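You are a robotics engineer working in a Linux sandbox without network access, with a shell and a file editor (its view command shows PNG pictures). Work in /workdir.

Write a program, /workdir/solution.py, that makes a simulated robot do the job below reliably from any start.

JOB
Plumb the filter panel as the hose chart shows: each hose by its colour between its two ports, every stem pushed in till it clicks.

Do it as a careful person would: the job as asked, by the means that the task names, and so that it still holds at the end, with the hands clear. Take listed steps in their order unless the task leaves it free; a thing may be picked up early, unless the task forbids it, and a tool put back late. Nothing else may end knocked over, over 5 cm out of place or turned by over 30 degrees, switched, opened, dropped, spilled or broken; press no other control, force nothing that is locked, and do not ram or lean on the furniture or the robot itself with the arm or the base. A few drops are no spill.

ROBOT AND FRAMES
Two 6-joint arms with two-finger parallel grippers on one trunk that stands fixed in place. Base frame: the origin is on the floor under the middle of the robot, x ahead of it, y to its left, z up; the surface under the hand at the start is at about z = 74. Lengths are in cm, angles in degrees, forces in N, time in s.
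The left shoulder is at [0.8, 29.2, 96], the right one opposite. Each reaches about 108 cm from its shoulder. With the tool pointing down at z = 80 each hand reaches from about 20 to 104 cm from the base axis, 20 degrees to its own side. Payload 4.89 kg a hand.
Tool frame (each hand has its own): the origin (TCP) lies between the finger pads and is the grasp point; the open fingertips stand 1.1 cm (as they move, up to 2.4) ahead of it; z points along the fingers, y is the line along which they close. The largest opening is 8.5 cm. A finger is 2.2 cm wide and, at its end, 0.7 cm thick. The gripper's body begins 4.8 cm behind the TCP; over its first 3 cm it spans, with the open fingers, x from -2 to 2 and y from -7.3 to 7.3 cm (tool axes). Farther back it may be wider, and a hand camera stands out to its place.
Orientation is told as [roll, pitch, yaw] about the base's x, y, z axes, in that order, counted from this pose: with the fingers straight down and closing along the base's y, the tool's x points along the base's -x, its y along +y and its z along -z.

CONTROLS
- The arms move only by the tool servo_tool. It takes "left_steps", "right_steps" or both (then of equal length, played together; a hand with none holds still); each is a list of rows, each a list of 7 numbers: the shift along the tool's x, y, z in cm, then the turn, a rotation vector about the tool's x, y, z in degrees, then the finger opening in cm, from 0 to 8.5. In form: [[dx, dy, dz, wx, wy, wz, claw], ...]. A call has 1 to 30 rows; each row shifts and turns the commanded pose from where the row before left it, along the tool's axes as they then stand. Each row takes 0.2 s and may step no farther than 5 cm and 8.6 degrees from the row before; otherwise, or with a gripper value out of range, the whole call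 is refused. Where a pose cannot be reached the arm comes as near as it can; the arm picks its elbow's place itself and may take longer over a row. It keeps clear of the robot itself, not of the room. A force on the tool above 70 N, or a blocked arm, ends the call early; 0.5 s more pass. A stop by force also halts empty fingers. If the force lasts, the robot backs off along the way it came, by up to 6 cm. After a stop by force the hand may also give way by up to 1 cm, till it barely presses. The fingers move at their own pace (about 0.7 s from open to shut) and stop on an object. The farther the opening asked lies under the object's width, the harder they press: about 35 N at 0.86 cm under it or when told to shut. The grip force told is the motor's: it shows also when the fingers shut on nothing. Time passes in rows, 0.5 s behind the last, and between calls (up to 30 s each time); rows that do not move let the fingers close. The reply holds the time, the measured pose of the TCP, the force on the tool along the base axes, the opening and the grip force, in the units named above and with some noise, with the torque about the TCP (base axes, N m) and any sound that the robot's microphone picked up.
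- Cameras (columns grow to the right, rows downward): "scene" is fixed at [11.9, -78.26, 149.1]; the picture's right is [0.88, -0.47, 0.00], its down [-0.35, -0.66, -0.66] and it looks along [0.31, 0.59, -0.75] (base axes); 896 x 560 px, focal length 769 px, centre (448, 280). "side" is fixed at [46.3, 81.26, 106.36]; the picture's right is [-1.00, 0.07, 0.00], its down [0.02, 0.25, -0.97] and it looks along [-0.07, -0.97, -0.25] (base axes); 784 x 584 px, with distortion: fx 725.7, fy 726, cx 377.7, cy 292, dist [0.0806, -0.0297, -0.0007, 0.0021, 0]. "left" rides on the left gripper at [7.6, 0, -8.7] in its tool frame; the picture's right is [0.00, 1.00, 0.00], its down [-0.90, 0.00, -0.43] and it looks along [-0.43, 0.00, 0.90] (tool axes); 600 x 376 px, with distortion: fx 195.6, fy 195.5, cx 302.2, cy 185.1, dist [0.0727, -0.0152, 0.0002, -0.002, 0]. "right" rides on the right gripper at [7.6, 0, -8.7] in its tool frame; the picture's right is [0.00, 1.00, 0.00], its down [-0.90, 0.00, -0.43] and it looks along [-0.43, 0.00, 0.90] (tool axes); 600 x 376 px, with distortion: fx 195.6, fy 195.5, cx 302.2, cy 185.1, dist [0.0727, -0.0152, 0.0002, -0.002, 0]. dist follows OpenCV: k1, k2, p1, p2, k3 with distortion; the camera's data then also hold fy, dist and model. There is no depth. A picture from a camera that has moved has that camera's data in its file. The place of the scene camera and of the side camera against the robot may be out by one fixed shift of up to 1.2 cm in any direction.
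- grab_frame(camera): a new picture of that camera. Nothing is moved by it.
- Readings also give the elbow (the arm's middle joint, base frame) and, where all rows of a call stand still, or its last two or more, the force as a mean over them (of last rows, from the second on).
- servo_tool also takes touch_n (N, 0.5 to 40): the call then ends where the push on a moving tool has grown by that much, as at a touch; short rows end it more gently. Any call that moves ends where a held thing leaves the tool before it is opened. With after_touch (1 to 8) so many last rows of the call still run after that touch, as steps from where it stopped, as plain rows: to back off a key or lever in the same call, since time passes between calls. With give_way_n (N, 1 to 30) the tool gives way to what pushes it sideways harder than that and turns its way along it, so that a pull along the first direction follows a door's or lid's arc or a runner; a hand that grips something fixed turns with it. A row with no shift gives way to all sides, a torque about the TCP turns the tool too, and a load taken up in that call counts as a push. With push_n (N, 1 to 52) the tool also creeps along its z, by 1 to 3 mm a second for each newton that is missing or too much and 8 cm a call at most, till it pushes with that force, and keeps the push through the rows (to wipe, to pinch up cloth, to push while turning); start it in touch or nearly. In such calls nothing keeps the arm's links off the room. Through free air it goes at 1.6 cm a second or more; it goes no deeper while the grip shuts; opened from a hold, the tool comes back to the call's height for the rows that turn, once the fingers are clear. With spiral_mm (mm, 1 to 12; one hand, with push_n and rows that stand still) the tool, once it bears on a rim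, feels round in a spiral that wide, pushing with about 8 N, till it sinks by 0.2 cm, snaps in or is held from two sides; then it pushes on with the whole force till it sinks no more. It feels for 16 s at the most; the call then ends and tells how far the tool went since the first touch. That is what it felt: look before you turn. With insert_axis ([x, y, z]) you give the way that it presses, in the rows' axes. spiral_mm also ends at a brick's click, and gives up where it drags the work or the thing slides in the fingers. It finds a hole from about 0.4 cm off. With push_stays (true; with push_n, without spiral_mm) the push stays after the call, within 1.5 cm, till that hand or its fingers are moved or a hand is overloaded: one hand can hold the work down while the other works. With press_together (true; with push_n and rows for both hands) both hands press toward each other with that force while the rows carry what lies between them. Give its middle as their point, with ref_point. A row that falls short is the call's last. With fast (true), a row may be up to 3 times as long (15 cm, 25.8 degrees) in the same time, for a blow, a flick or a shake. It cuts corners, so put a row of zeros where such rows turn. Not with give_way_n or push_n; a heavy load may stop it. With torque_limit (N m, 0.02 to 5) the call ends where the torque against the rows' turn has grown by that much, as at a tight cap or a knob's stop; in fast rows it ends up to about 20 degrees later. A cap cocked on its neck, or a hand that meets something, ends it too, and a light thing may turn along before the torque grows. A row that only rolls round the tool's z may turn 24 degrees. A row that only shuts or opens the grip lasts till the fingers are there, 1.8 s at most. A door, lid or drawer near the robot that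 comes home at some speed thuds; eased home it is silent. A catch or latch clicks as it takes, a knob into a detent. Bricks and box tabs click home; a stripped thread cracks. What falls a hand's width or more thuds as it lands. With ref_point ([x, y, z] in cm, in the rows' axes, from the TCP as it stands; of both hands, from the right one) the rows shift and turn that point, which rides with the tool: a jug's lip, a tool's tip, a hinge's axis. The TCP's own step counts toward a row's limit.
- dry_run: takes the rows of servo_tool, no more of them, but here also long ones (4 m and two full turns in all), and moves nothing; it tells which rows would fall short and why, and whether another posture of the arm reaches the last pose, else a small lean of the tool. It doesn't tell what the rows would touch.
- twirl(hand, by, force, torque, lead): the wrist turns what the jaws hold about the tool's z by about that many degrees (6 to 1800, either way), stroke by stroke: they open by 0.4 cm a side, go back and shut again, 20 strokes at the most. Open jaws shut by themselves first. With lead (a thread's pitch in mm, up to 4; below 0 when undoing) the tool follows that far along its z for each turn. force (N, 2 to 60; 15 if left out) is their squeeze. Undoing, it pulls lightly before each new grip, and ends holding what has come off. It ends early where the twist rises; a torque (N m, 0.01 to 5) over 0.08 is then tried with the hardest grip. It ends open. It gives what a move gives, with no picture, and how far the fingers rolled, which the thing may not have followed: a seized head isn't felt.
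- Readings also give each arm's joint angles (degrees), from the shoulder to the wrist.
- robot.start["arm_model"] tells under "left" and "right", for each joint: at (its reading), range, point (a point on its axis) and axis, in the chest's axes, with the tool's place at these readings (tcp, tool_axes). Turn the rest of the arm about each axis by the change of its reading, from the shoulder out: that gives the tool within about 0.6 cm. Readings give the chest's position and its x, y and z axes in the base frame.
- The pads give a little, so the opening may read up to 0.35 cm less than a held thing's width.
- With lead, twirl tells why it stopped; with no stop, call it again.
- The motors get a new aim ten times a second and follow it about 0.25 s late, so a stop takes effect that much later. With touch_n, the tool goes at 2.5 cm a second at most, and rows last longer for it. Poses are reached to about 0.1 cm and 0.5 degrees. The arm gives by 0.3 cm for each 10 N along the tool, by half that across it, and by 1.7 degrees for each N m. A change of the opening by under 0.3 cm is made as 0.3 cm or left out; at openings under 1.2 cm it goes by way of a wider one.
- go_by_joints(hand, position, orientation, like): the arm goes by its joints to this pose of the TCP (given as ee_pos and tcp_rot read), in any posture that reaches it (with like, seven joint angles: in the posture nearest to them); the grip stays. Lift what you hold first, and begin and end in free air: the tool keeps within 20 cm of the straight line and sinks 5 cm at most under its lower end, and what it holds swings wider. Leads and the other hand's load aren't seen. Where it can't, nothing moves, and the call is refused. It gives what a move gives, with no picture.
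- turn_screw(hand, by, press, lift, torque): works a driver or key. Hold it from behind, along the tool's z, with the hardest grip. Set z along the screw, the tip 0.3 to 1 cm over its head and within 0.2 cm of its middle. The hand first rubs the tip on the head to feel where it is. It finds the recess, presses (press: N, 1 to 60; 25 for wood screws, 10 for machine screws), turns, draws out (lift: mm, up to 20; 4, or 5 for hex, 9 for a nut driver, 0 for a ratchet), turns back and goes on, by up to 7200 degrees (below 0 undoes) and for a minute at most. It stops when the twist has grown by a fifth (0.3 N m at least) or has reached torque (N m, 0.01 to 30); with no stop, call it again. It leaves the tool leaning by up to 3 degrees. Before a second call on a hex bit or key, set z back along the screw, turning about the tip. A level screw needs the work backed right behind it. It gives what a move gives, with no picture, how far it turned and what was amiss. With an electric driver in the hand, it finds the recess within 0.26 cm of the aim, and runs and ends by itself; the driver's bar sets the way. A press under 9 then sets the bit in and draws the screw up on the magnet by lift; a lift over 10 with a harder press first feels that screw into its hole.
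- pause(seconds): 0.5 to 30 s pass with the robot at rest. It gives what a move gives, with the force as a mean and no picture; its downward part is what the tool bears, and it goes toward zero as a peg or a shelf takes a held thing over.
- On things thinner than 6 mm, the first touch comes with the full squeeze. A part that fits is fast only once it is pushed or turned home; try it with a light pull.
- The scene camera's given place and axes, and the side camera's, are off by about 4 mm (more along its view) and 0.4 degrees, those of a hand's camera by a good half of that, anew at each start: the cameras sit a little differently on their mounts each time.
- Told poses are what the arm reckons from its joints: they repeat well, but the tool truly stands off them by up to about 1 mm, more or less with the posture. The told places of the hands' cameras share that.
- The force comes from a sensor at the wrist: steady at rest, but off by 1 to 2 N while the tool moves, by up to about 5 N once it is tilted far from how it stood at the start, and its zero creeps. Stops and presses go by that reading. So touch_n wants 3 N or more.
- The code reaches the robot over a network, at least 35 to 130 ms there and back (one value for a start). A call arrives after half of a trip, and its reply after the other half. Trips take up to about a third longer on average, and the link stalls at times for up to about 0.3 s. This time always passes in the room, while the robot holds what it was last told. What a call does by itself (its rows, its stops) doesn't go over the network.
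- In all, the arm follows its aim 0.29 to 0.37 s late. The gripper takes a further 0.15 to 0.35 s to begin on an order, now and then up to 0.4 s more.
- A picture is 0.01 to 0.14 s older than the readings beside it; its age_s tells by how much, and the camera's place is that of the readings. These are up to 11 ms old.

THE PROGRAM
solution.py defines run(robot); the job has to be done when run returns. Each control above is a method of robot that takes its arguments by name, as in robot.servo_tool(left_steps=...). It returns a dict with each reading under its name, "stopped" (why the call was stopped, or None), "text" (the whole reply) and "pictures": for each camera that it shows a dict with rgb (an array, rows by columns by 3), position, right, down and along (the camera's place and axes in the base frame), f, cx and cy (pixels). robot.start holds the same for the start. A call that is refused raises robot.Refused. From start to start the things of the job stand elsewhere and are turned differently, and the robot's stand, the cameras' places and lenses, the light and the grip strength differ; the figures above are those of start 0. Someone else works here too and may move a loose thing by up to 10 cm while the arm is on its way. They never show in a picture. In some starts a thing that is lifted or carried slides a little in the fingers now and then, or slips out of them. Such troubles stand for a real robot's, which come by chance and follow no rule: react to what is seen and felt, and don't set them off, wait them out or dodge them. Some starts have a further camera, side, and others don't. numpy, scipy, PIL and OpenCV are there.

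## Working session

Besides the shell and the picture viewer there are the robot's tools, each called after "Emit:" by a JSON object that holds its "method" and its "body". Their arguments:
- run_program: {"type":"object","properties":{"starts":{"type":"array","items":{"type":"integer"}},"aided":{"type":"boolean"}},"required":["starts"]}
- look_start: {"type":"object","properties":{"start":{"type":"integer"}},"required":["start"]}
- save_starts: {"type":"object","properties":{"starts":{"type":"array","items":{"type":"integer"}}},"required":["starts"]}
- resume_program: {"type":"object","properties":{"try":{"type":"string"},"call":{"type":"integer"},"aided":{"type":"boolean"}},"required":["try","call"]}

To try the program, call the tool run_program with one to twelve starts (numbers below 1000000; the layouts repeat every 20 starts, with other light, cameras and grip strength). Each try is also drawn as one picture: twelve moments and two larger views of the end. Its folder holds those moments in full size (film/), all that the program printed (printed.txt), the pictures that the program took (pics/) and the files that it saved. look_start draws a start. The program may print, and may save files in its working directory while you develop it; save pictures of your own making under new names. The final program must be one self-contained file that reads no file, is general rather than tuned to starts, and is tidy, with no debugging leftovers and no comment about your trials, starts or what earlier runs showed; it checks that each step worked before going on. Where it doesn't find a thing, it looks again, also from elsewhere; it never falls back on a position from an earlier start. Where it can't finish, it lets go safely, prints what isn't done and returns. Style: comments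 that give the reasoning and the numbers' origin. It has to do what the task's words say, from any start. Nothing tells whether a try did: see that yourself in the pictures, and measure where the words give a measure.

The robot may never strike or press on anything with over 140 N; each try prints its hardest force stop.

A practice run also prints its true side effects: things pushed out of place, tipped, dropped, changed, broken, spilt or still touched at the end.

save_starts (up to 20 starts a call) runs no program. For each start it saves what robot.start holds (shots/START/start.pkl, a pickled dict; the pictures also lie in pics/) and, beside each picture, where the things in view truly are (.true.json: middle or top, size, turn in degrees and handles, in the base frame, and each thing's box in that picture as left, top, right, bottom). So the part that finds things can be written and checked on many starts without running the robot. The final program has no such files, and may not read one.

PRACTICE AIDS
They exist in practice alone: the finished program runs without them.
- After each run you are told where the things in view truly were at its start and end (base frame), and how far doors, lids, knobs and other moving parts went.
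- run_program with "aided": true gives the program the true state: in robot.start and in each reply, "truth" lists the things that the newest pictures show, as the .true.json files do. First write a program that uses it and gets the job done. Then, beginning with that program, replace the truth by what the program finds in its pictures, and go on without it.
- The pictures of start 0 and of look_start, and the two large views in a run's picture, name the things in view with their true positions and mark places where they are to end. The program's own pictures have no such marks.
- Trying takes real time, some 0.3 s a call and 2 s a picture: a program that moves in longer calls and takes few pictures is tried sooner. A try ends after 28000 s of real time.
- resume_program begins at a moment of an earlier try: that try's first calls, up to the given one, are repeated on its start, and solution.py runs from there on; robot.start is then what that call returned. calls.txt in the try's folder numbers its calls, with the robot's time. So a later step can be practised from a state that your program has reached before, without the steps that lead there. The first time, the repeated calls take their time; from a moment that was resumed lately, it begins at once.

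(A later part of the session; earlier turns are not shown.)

View /workdir/v/a.png

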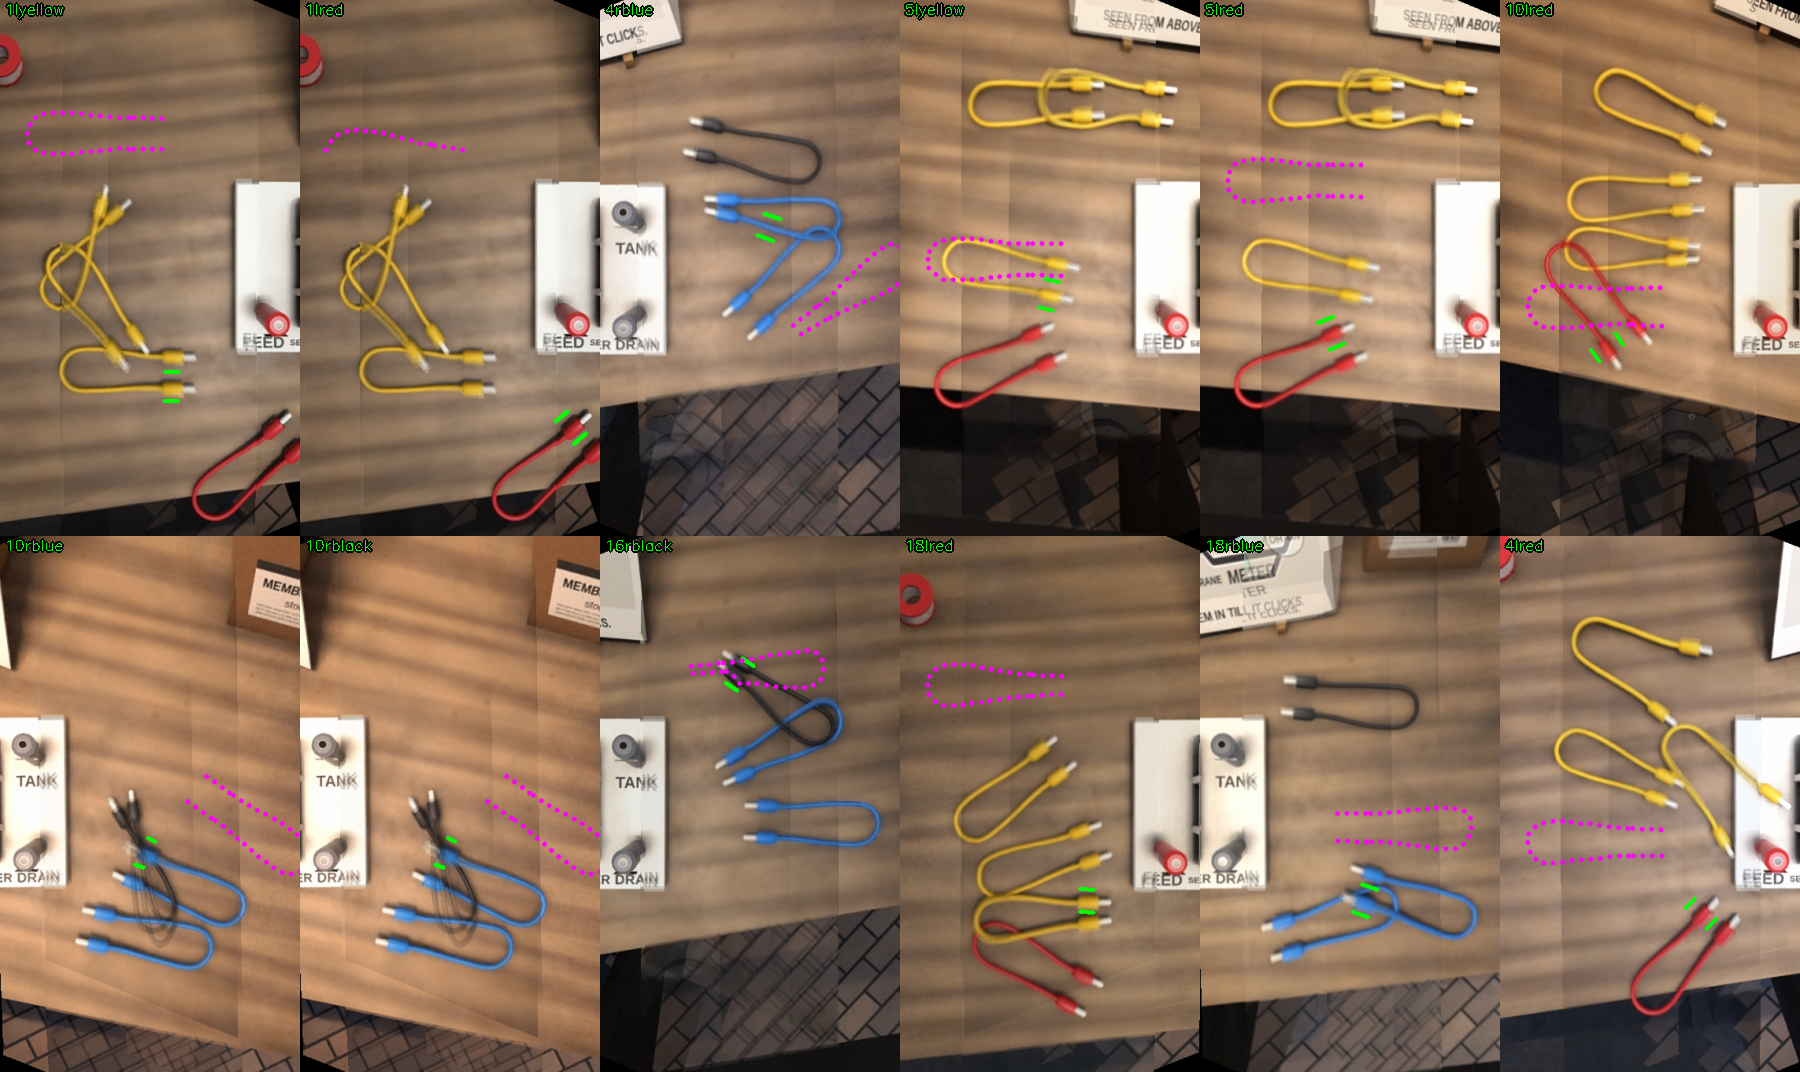

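Emit:
{"method": "run_program", "body": {"starts": [1,4,5,7,10,12,16,18,13,14], "aided": true}}

```text
start 1: the program ran to its end; ended at 0 s after 0 calls; force stops 0; side effects: none; picture: runs/033_start1/film.png
truly, at the start (base frame, cm): red hose middle [29.6, 20.4, 74.4]; red hose plug middle [32.9, 11.8, 74.7], turned -146.0 degrees; red hose plug middle [36.2, 14.0, 74.7], turned -148.0 degrees; yellow hose middle [45.7, 34.2, 74.4]; yellow hose plug middle [42.4, 25.7, 74.7], turned 10.0 degrees; yellow hose plug middle [46.3, 25.1, 74.7], turned 163.0 degrees; yellow hose middle [56.3, 35.6, 75.1]; yellow hose plug middle [47.7, 32.7, 75.3], turned -74.0 degrees; yellow hose plug middle [49.2, 29.9, 74.7], turned -64.0 degrees; yellow hose middle [59.5, 36.6, 74.7]; yellow hose plug middle [66.7, 32.0, 75.0], turned 35.0 degrees; yellow hose plug middle [65.3, 30.2, 74.7], turned 35.0 degrees; blue hose middle [41.4, -40.3, 74.4]; blue hose plug middle [38.2, -31.7, 74.7], turned 16.0 degrees; blue hose plug middle [42.1, -31.1, 74.7], turned 75.0 degrees; blue hose middle [48.2, -42.0, 74.4]
truly, at the end (base frame, cm): red hose middle [29.6, 20.4, 74.4]; red hose plug middle [32.9, 11.8, 74.7], turned -146.0 degrees; red hose plug middle [36.2, 14.0, 74.7], turned -148.0 degrees; yellow hose middle [45.7, 34.2, 74.4]; yellow hose plug middle [42.4, 25.7, 74.7], turned 10.0 degrees; yellow hose plug middle [46.3, 25.1, 74.7], turned 163.0 degrees; yellow hose middle [56.3, 35.6, 75.1]; yellow hose plug middle [47.7, 32.7, 75.3], turned -74.0 degrees; yellow hose plug middle [49.2, 29.9, 74.7], turned -64.0 degrees; yellow hose middle [59.5, 36.6, 74.7]; yellow hose plug middle [66.7, 32.0, 75.0], turned 35.0 degrees; yellow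 hose plug middle [65.3, 30.2, 74.7], turned 35.0 degrees; blue hose middle [41.4, -40.3, 74.4]; blue hose plug middle [38.2, -31.7, 74.7], turned 16.0 degrees; blue hose plug middle [42.1, -31.1, 74.7], turned 75.0 degrees; blue hose middle [48.2, -42.0, 74.4]
CRASH 0 AttributeError("'NoneType' object has no attribute 'origin'")
real 0

start 4: the program ran to its end; ended at 0 s after 0 calls; force stops 0; side effects: none; picture: runs/033_start4/film.png
truly, at the start (base frame, cm): red hose middle [40.9, 27.9, 74.4]; red hose plug middle [45.4, 19.9, 74.7], turned 47.0 degrees; red hose plug middle [48.0, 22.3, 74.7], turned -146.0 degrees; yellow hose middle [65.9, 20.2, 75.1]; yellow hose plug middle [60.8, 12.0, 76.2], turned -178.0 degrees; yellow hose plug middle [56.2, 18.8, 74.7], turned 105.0 degrees; yellow hose middle [68.6, 32.5, 74.4]; yellow hose plug middle [62.6, 25.8, 74.7], turned 147.0 degrees; yellow hose plug middle [65.0, 24.2, 74.7], turned -38.0 degrees; yellow hose middle [81.9, 28.5, 74.5]; yellow hose plug middle [80.6, 18.6, 74.8], turned -107.0 degrees; yellow hose plug middle [73.0, 24.0, 74.8], turned -138.0 degrees; blue hose middle [52.0, -42.4, 74.4]; blue hose plug middle [45.3, -36.3, 74.7], turned 34.0 degrees; blue hose plug middle [48.7, -33.7, 74.7], turned 35.0 degrees; blue hose middle [58.6, -42.4, 74.6]
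truly, at the end (base frame, cm): red hose middle [40.9, 27.9, 74.4]; red hose plug middle [45.4, 19.9, 74.7], turned 47.0 degrees; red hose plug middle [48.0, 22.3, 74.7], turned -146.0 degrees; yellow hose middle [65.9, 20.2, 75.1]; yellow hose plug middle [60.8, 12.0, 76.2], turned -178.0 degrees; yellow hose plug middle [56.2, 18.8, 74.7], turned 105.0 degrees; yellow hose middle [68.6, 32.5, 74.4]; yellow hose plug middle [62.6, 25.8, 74.7], turned 147.0 degrees; yellow hose plug middle [65.0, 24.2, 74.7], turned -38.0 degrees; yellow hose middle [81.9, 28.5, 74.5]; yellow hose plug middle [80.6, 18.6, 74.8], turned -107.0 degrees; yellow hose plug middle [73.0, 24.0, 74.8], turned -138.0 degrees; blue hose middle [52.0, -42.4, 74.4]; blue hose plug middle [45.3, -36.3, 74.7], turned 34.0 degrees; blue hose plug middle [48.7, -33.7, 74.7], turned 35.0 degrees; blue hose middle [58.6, -42.4, 74.6]
CRASH 0 AttributeError("'NoneType' object has no attribute 'origin'")
real 0

start 5: the program ran to its end; ended at 0 s after 0 calls; force stops 0; side effects: none; picture: runs/033_start5/film.png
truly, at the start (base frame, cm): red hose middle [35.6, 29.4, 74.4]; red hose plug middle [38.1, 20.7, 74.7], turned -154.0 degrees; red hose plug middle [41.6, 22.6, 74.7], turned -154.0 degrees; yellow hose middle [49.2, 29.3, 74.4]; yellow hose plug middle [46.1, 20.7, 74.7], turned -1.0 degrees; yellow hose plug middle [50.1, 20.2, 74.7], turned 167.0 degrees; yellow hose middle [70.7, 18.7, 75.0]; yellow hose plug middle [69.0, 10.0, 74.7], turned 0.0 degrees; yellow hose plug middle [73.0, 9.8, 74.7], turned -177.0 degrees; yellow hose middle [70.0, 27.6, 74.4]; yellow hose plug middle [68.9, 18.6, 74.7], turned 9.0 degrees; yellow hose plug middle [72.9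, 19.0, 74.7], turned 2.0 degrees; blue hose middle [41.3, -45.3, 74.4]; blue hose plug middle [41.2, -36.2, 74.7], turned 8.0 degrees; blue hose plug middle [45.1, -37.0, 74.7], turned 140.0 degrees; blue hose middle [51.4, -46.3, 74.4]
truly, at the end (base frame, cm): red hose middle [35.6, 29.4, 74.4]; red hose plug middle [38.1, 20.7, 74.7], turned -154.0 degrees; red hose plug middle [41.6, 22.6, 74.7], turned -154.0 degrees; yellow hose middle [49.2, 29.3, 74.4]; yellow hose plug middle [46.1, 20.7, 74.7], turned -1.0 degrees; yellow hose plug middle [50.1, 20.2, 74.7], turned 167.0 degrees; yellow hose middle [70.7, 18.7, 75.0]; yellow hose plug middle [69.0, 10.0, 74.7], turned 0.0 degrees; yellow hose plug middle [73.0, 9.8, 74.7], turned -177.0 degrees; yellow hose middle [70.0, 27.6, 74.4]; yellow hose plug middle [68.9, 18.6, 74.7], turned 9.0 degrees; yellow hose plug middle [72.9, 19.0, 74.7], turned 2.0 degrees; blue hose middle [41.3, -45.3, 74.4]; blue hose plug middle [41.2, -36.2, 74.7], turned 8.0 degrees; blue hose plug middle [45.1, -37.0, 74.7], turned 140.0 degrees; blue hose middle [51.4, -46.3, 74.4]
CRASH 0 AttributeError("'NoneType' object has no attribute 'origin'")
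real 0

start 7: the program ran to its end; ended at 0 s after 0 calls; force stops 0; side effects: none; picture: runs/033_start7/film.png
truly, at the start (base frame, cm): red hose middle [48.7, 50.1, 74.4]; red hose plug middle [51.0, 41.3, 74.7], turned 38.0 degrees; red hose plug middle [54.6, 43.1, 74.7], turned 175.0 degrees; yellow hose middle [55.8, 38.3, 74.4]; yellow hose plug middle [51.1, 30.3, 74.7], turned 7.0 degrees; yellow hose plug middle [55.0, 30.7, 74.7], turned -175.0 degrees; yellow hose middle [67.5, 50.0, 74.4]; yellow hose plug middle [65.7, 41.1, 74.7], turned 7.0 degrees; yellow hose plug middle [69.7, 41.2, 74.7], turned 176.0 degrees; yellow hose middle [77.4, 49.8, 74.4]; yellow hose plug middle [78.3, 40.7, 74.7], turned 24.0 degrees; yellow hose plug middle [82.1, 42.0, 74.7], turned -167.0 degrees; blue hose middle [54.7, -20.4, 74.4]; blue hose plug middle [52.5, -11.5, 74.7], turned 20.0 degrees; blue hose plug middle [56.5, -11.4, 74.7], turned 152.0 degrees; blue hose middle [62.2, -25.1, 74.4]
truly, at the end (base frame, cm): red hose middle [48.7, 50.1, 74.4]; red hose plug middle [51.0, 41.3, 74.7], turned 38.0 degrees; red hose plug middle [54.6, 43.1, 74.7], turned 175.0 degrees; yellow hose middle [55.8, 38.3, 74.4]; yellow hose plug middle [51.1, 30.3, 74.7], turned 7.0 degrees; yellow hose plug middle [55.0, 30.7, 74.7], turned -175.0 degrees; yellow hose middle [67.5, 50.0, 74.4]; yellow hose plug middle [65.7, 41.1, 74.7], turned 7.0 degrees; yellow hose plug middle [69.7, 41.2, 74.7], turned 176.0 degrees; yellow hose middle [77.4, 49.8, 74.4]; yellow hose plug middle [78.3, 40.7, 74.7], turned 24.0 degrees; yellow hose plug middle [82.1, 42.0, 74.7], turned -167.0 degrees; blue hose middle [54.7, -20.4, 74.4]; blue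 hose plug middle [52.5, -11.5, 74.7], turned 20.0 degrees; blue hose plug middle [56.5, -11.4, 74.7], turned 152.0 degrees; blue hose middle [62.2, -25.1, 74.4]
CRASH 0 AttributeError("'NoneType' object has no attribute 'origin'")
real 0

start 10: the program ran to its end; ended at 0 s after 0 calls; force stops 0; side effects: none; picture: runs/033_start10/film.png
truly, at the start (base frame, cm): red hose middle [49.6, 29.4, 74.7]; red hose plug middle [45.7, 21.0, 74.7], turned -39.0 degrees; red hose plug middle [42.0, 24.1, 74.8], turned -64.0 degrees; yellow hose middle [54.9, 26.6, 74.4]; yellow hose plug middle [55.4, 17.7, 74.7], turned -169.0 degrees; yellow hose plug middle [57.3, 18.0, 74.7], turned 8.0 degrees; yellow hose middle [61.3, 27.6, 74.4]; yellow hose plug middle [61.6, 18.4, 74.7], turned 21.0 degrees; yellow hose plug middle [65.3, 19.5, 74.7], turned 18.0 degrees; yellow hose middle [73.9, 27.1, 74.4]; yellow hose plug middle [69.7, 19.0, 74.7], turned -9.0 degrees; yellow hose plug middle [73.6, 18.0, 74.7], turned 160.0 degrees; blue hose middle [49.6, -46.4, 74.4]; blue hose plug middle [47.8, -37.5, 74.7], turned 9.0 degrees; blue hose plug middle [51.8, -37.5, 74.7], turned 168.0 degrees; blue hose middle [56.5, -49.5, 74.5]
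truly, at the end (base frame, cm): red hose middle [49.6, 29.4, 74.7]; red hose plug middle [45.7, 21.0, 74.7], turned -39.0 degrees; red hose plug middle [42.0, 24.1, 74.8], turned -64.0 degrees; yellow hose middle [54.9, 26.6, 74.4]; yellow hose plug middle [55.4, 17.7, 74.7], turned -169.0 degrees; yellow hose plug middle [57.3, 18.0, 74.7], turned 8.0 degrees; yellow hose middle [61.3, 27.6, 74.4]; yellow hose plug middle [61.6, 18.4, 74.7], turned 21.0 degrees; yellow hose plug middle [65.3, 19.5, 74.7], turned 18.0 degrees; yellow hose middle [73.9, 27.1, 74.4]; yellow hose plug middle [69.7, 19.0, 74.7], turned -9.0 degrees; yellow hose plug middle [73.6, 18.0, 74.7], turned 160.0 degrees; blue hose middle [49.6, -46.4, 74.4]; blue hose plug middle [47.8, -37.5, 74.7], turned 9.0 degrees; blue hose plug middle [51.8, -37.5, 74.7], turned 168.0 degrees; blue hose middle [56.5, -49.5, 74.5]
CRASH 0 AttributeError("'NoneType' object has no attribute 'origin'")
real 0

start 12: the program ran to its end; ended at 0 s after 0 calls; force stops 0; side effects: none; picture: runs/033_start12/film.png
truly, at the start (base frame, cm): red hose middle [32.2, 35.2, 74.4]; red hose plug middle [29.0, 26.6, 74.7], turned -2.0 degrees; red hose plug middle [32.9, 26.1, 74.7], turned 167.0 degrees; yellow hose middle [39.5, 31.9, 74.4]; yellow hose plug middle [37.2, 23.0, 74.7], turned 4.0 degrees; yellow hose plug middle [41.2, 22.9, 74.7], turned 172.0 degrees; yellow hose middle [53.2, 32.7, 74.4]; yellow hose plug middle [46.6, 26.1, 74.7], turned -29.0 degrees; yellow hose plug middle [50.5, 24.0, 74.7], turned -11.0 degrees; yellow hose middle [59.8, 33.9, 74.7]; yellow hose plug middle [53.8, 27.2, 74.7], turned -54.0 degrees; yellow hose plug middle [56.2, 25.6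, 74.7], turned -36.0 degrees; blue hose middle [26.5, -41.5, 74.4]; blue hose plug middle [27.6, -32.4, 74.7], turned 0.0 degrees; blue hose plug middle [31.4, -33.8, 74.7], turned 132.0 degrees; blue hose middle [43.7, -45.1, 74.4]
truly, at the end (base frame, cm): red hose middle [32.2, 35.2, 74.4]; red hose plug middle [29.0, 26.6, 74.7], turned -2.0 degrees; red hose plug middle [32.9, 26.1, 74.7], turned 167.0 degrees; yellow hose middle [39.5, 31.9, 74.4]; yellow hose plug middle [37.2, 23.0, 74.7], turned 4.0 degrees; yellow hose plug middle [41.2, 22.9, 74.7], turned 172.0 degrees; yellow hose middle [53.2, 32.7, 74.4]; yellow hose plug middle [46.6, 26.1, 74.7], turned -29.0 degrees; yellow hose plug middle [50.5, 24.0, 74.7], turned -11.0 degrees; yellow hose middle [59.8, 33.9, 74.7]; yellow hose plug middle [53.8, 27.2, 74.7], turned -54.0 degrees; yellow hose plug middle [56.2, 25.6, 74.7], turned -36.0 degrees; blue hose middle [26.5, -41.5, 74.4]; blue hose plug middle [27.6, -32.4, 74.7], turned 0.0 degrees; blue hose plug middle [31.4, -33.8, 74.7], turned 132.0 degrees; blue hose middle [43.7, -45.1, 74.4]
CRASH 0 AttributeError("'NoneType' object has no attribute 'origin'")
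real 0

start 16: the program ran to its end; ended at 0 s after 0 calls; force stops 0; side effects: none; picture: runs/033_start16/film.png
truly, at the start (base frame, cm): red hose middle [42.4, 37.5, 74.4]; red hose plug middle [38.0, 29.5, 74.7], turned -10.0 degrees; red hose plug middle [41.9, 28.3, 74.7], turned 159.0 degrees; yellow hose middle [49.4, 40.6, 74.4]; yellow hose plug middle [46.4, 32.0, 74.7], turned -1.0 degrees; yellow hose plug middle [50.4, 31.5, 74.7], turned 168.0 degrees; yellow hose middle [59.2, 38.8, 74.4]; yellow hose plug middle [56.2, 30.2, 74.7], turned -1.0 degrees; yellow hose plug middle [60.1, 29.7, 74.7], turned 168.0 degrees; yellow hose middle [75.0, 37.5, 74.4]; yellow hose plug middle [69.9, 29.9, 74.7], turned -15.0 degrees; yellow hose plug middle [73.7, 28.5, 74.7], turned 153.0 degrees; blue hose middle [44.9, -41.6, 74.4]; blue hose plug middle [44.6, -32.5, 74.7], turned 8.0 degrees; blue hose plug middle [48.6, -33.3, 74.7], turned 140.0 degrees; blue hose middle [56.5, -39.2, 74.6]
truly, at the end (base frame, cm): red hose middle [42.4, 37.5, 74.4]; red hose plug middle [38.0, 29.5, 74.7], turned -10.0 degrees; red hose plug middle [41.9, 28.3, 74.7], turned 159.0 degrees; yellow hose middle [49.4, 40.6, 74.4]; yellow hose plug middle [46.4, 32.0, 74.7], turned -1.0 degrees; yellow hose plug middle [50.4, 31.5, 74.7], turned 168.0 degrees; yellow hose middle [59.2, 38.8, 74.4]; yellow hose plug middle [56.2, 30.2, 74.7], turned -1.0 degrees; yellow hose plug middle [60.1, 29.7, 74.7], turned 168.0 degrees; yellow hose middle [75.0, 37.5, 74.4]; yellow hose plug middle [69.9, 29.9, 74.7], turned -15.0 degrees; yellow hose plug middle [73.7, 28.5, 74.7], turned 153.0 degrees; blue hose middle [44.9, -41.6, 74.4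]; blue hose plug middle [44.6, -32.5, 74.7], turned 8.0 degrees; blue hose plug middle [48.6, -33.3, 74.7], turned 140.0 degrees; blue hose middle [56.5, -39.2, 74.6]
CRASH 0 AttributeError("'NoneType' object has no attribute 'origin'")
real 0

start 18: the program ran to its end; ended at 0 s after 0 calls; force stops 0; side effects: none; picture: runs/033_start18/film.png
truly, at the start (base frame, cm): red hose middle [40.0, 38.7, 74.4]; red hose plug middle [33.2, 32.7, 74.7], turned -16.0 degrees; red hose plug middle [36.6, 30.2, 74.7], turned 143.0 degrees; yellow hose middle [45.2, 37.3, 74.9]; yellow hose plug middle [43.5, 28.5, 74.7], turned -69.0 degrees; yellow hose plug middle [46.0, 28.4, 74.7], turned -80.0 degrees; yellow hose middle [51.3, 36.8, 74.4]; yellow hose plug middle [51.3, 27.6, 74.7], turned 20.0 degrees; yellow hose plug middle [55.2, 28.5, 74.7], turned -173.0 degrees; yellow hose middle [59.7, 39.3, 74.4]; yellow hose plug middle [62.5, 30.7, 74.7], turned 37.0 degrees; yellow hose plug middle [66.0, 32.7, 74.7], turned -155.0 degrees; blue hose middle [37.5, -39.4, 74.5]; blue hose plug middle [39.8, -30.7, 75.2], turned 39.0 degrees; blue hose plug middle [43.0, -32.1, 74.7], turned 154.0 degrees; blue hose middle [37.6, -29.4, 74.4]
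truly, at the end (base frame, cm): red hose middle [40.0, 38.7, 74.4]; red hose plug middle [33.2, 32.7, 74.7], turned -16.0 degrees; red hose plug middle [36.6, 30.2, 74.7], turned 143.0 degrees; yellow hose middle [45.2, 37.3, 74.9]; yellow hose plug middle [43.5, 28.5, 74.7], turned -69.0 degrees; yellow hose plug middle [46.0, 28.4, 74.7], turned -80.0 degrees; yellow hose middle [51.3, 36.8, 74.4]; yellow hose plug middle [51.3, 27.6, 74.7], turned 20.0 degrees; yellow hose plug middle [55.2, 28.5, 74.7], turned -173.0 degrees; yellow hose middle [59.7, 39.3, 74.4]; yellow hose plug middle [62.5, 30.7, 74.7], turned 37.0 degrees; yellow hose plug middle [66.0, 32.7, 74.7], turned -155.0 degrees; blue hose middle [37.5, -39.4, 74.5]; blue hose plug middle [39.8, -30.7, 75.2], turned 39.0 degrees; blue hose plug middle [43.0, -32.1, 74.7], turned 154.0 degrees; blue hose middle [37.6, -29.4, 74.4]
CRASH 0 AttributeError("'NoneType' object has no attribute 'origin'")
real 0

start 13: the program ran to its end; ended at 0 s after 0 calls; force stops 0; side effects: none; picture: runs/033_start13/film.png
truly, at the start (base frame, cm): red hose middle [62.4, 38.2, 74.4]; red hose plug middle [59.1, 29.7, 74.7], turned -2.0 degrees; red hose plug middle [63.1, 29.1, 74.7], turned 167.0 degrees; yellow hose middle [73.3, 38.9, 74.4]; yellow hose plug middle [68.9, 30.9, 74.7], turned -10.0 degrees; yellow hose plug middle [72.8, 29.8, 74.7], turned 159.0 degrees; yellow hose middle [79.7, 36.6, 74.4]; yellow hose plug middle [77.8, 27.8, 74.7], turned 177.0 degrees; yellow hose plug middle [81.8, 27.6, 74.7], turned 174.0 degrees; yellow hose middle [86.7, 40.1, 74.4]; yellow hose plug middle [86.6, 30.9, 74.7], turned 17.0 degrees; yellow hose plug middle [90.5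, 31.9, 74.7], turned -172.0 degrees; blue hose middle [59.9, -36.9, 74.4]; blue hose plug middle [57.0, -28.3, 74.7], turned 26.0 degrees; blue hose plug middle [60.9, -27.9, 74.7], turned 157.0 degrees; blue hose middle [75.6, -37.6, 74.4]
truly, at the end (base frame, cm): red hose middle [62.4, 38.2, 74.4]; red hose plug middle [59.1, 29.7, 74.7], turned -2.0 degrees; red hose plug middle [63.1, 29.1, 74.7], turned 167.0 degrees; yellow hose middle [73.3, 38.9, 74.4]; yellow hose plug middle [68.9, 30.9, 74.7], turned -10.0 degrees; yellow hose plug middle [72.8, 29.8, 74.7], turned 159.0 degrees; yellow hose middle [79.7, 36.6, 74.4]; yellow hose plug middle [77.8, 27.8, 74.7], turned 177.0 degrees; yellow hose plug middle [81.8, 27.6, 74.7], turned 174.0 degrees; yellow hose middle [86.7, 40.1, 74.4]; yellow hose plug middle [86.6, 30.9, 74.7], turned 17.0 degrees; yellow hose plug middle [90.5, 31.9, 74.7], turned -172.0 degrees; blue hose middle [59.9, -36.9, 74.4]; blue hose plug middle [57.0, -28.3, 74.7], turned 26.0 degrees; blue hose plug middle [60.9, -27.9, 74.7], turned 157.0 degrees; blue hose middle [75.6, -37.6, 74.4]
CRASH 0 AttributeError("'NoneType' object has no attribute 'origin'")
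real 0

start 14: the program ran to its end; ended at 0 s after 0 calls; force stops 0; side effects: none; picture: runs/033_start14/film.png
truly, at the start (base frame, cm): red hose middle [31.3, 29.5, 74.4]; red hose plug middle [31.6, 20.4, 74.7], turned 21.0 degrees; red hose plug middle [35.5, 21.3, 74.7], turned -170.0 degrees; yellow hose middle [48.2, 28.7, 74.4]; yellow hose plug middle [43.9, 20.7, 74.7], turned -9.0 degrees; yellow hose plug middle [47.8, 19.6, 74.7], turned 161.0 degrees; yellow hose middle [54.3, 25.2, 74.4]; yellow hose plug middle [52.3, 16.3, 74.7], turned 6.0 degrees; yellow hose plug middle [56.3, 16.3, 74.7], turned 176.0 degrees; yellow hose middle [70.3, 28.7, 74.4]; yellow hose plug middle [65.0, 21.3, 74.7], turned -17.0 degrees; yellow hose plug middle [68.7, 19.7, 74.7], turned 152.0 degrees; blue hose middle [37.2, -44.8, 74.4]; blue hose plug middle [37.6, -35.7, 74.7], turned 4.0 degrees; blue hose plug middle [41.5, -36.7, 74.7], turned 136.0 degrees; blue hose middle [48.2, -46.5, 74.4]
truly, at the end (base frame, cm): red hose middle [31.3, 29.5, 74.4]; red hose plug middle [31.6, 20.4, 74.7], turned 21.0 degrees; red hose plug middle [35.5, 21.3, 74.7], turned -170.0 degrees; yellow hose middle [48.2, 28.7, 74.4]; yellow hose plug middle [43.9, 20.7, 74.7], turned -9.0 degrees; yellow hose plug middle [47.8, 19.6, 74.7], turned 161.0 degrees; yellow hose middle [54.3, 25.2, 74.4]; yellow hose plug middle [52.3, 16.3, 74.7], turned 6.0 degrees; yellow hose plug middle [56.3, 16.3, 74.7], turned 176.0 degrees; yellow hose middle [70.3, 28.7, 74.4]; yellow hose plug middle [65.0, 21.3, 74.7], turned -17.0 degrees; yellow hose plug middle [68.7, 19.7, 74.7], turned 152.0 degrees; blue hose middle [37.2, -44.8, 74.4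]; blue hose plug middle [37.6, -35.7, 74.7], turned 4.0 degrees; blue hose plug middle [41.5, -36.7, 74.7], turned 136.0 degrees; blue hose middle [48.2, -46.5, 74.4]
CRASH 0 AttributeError("'NoneType' object has no attribute 'origin'")
real 0
```

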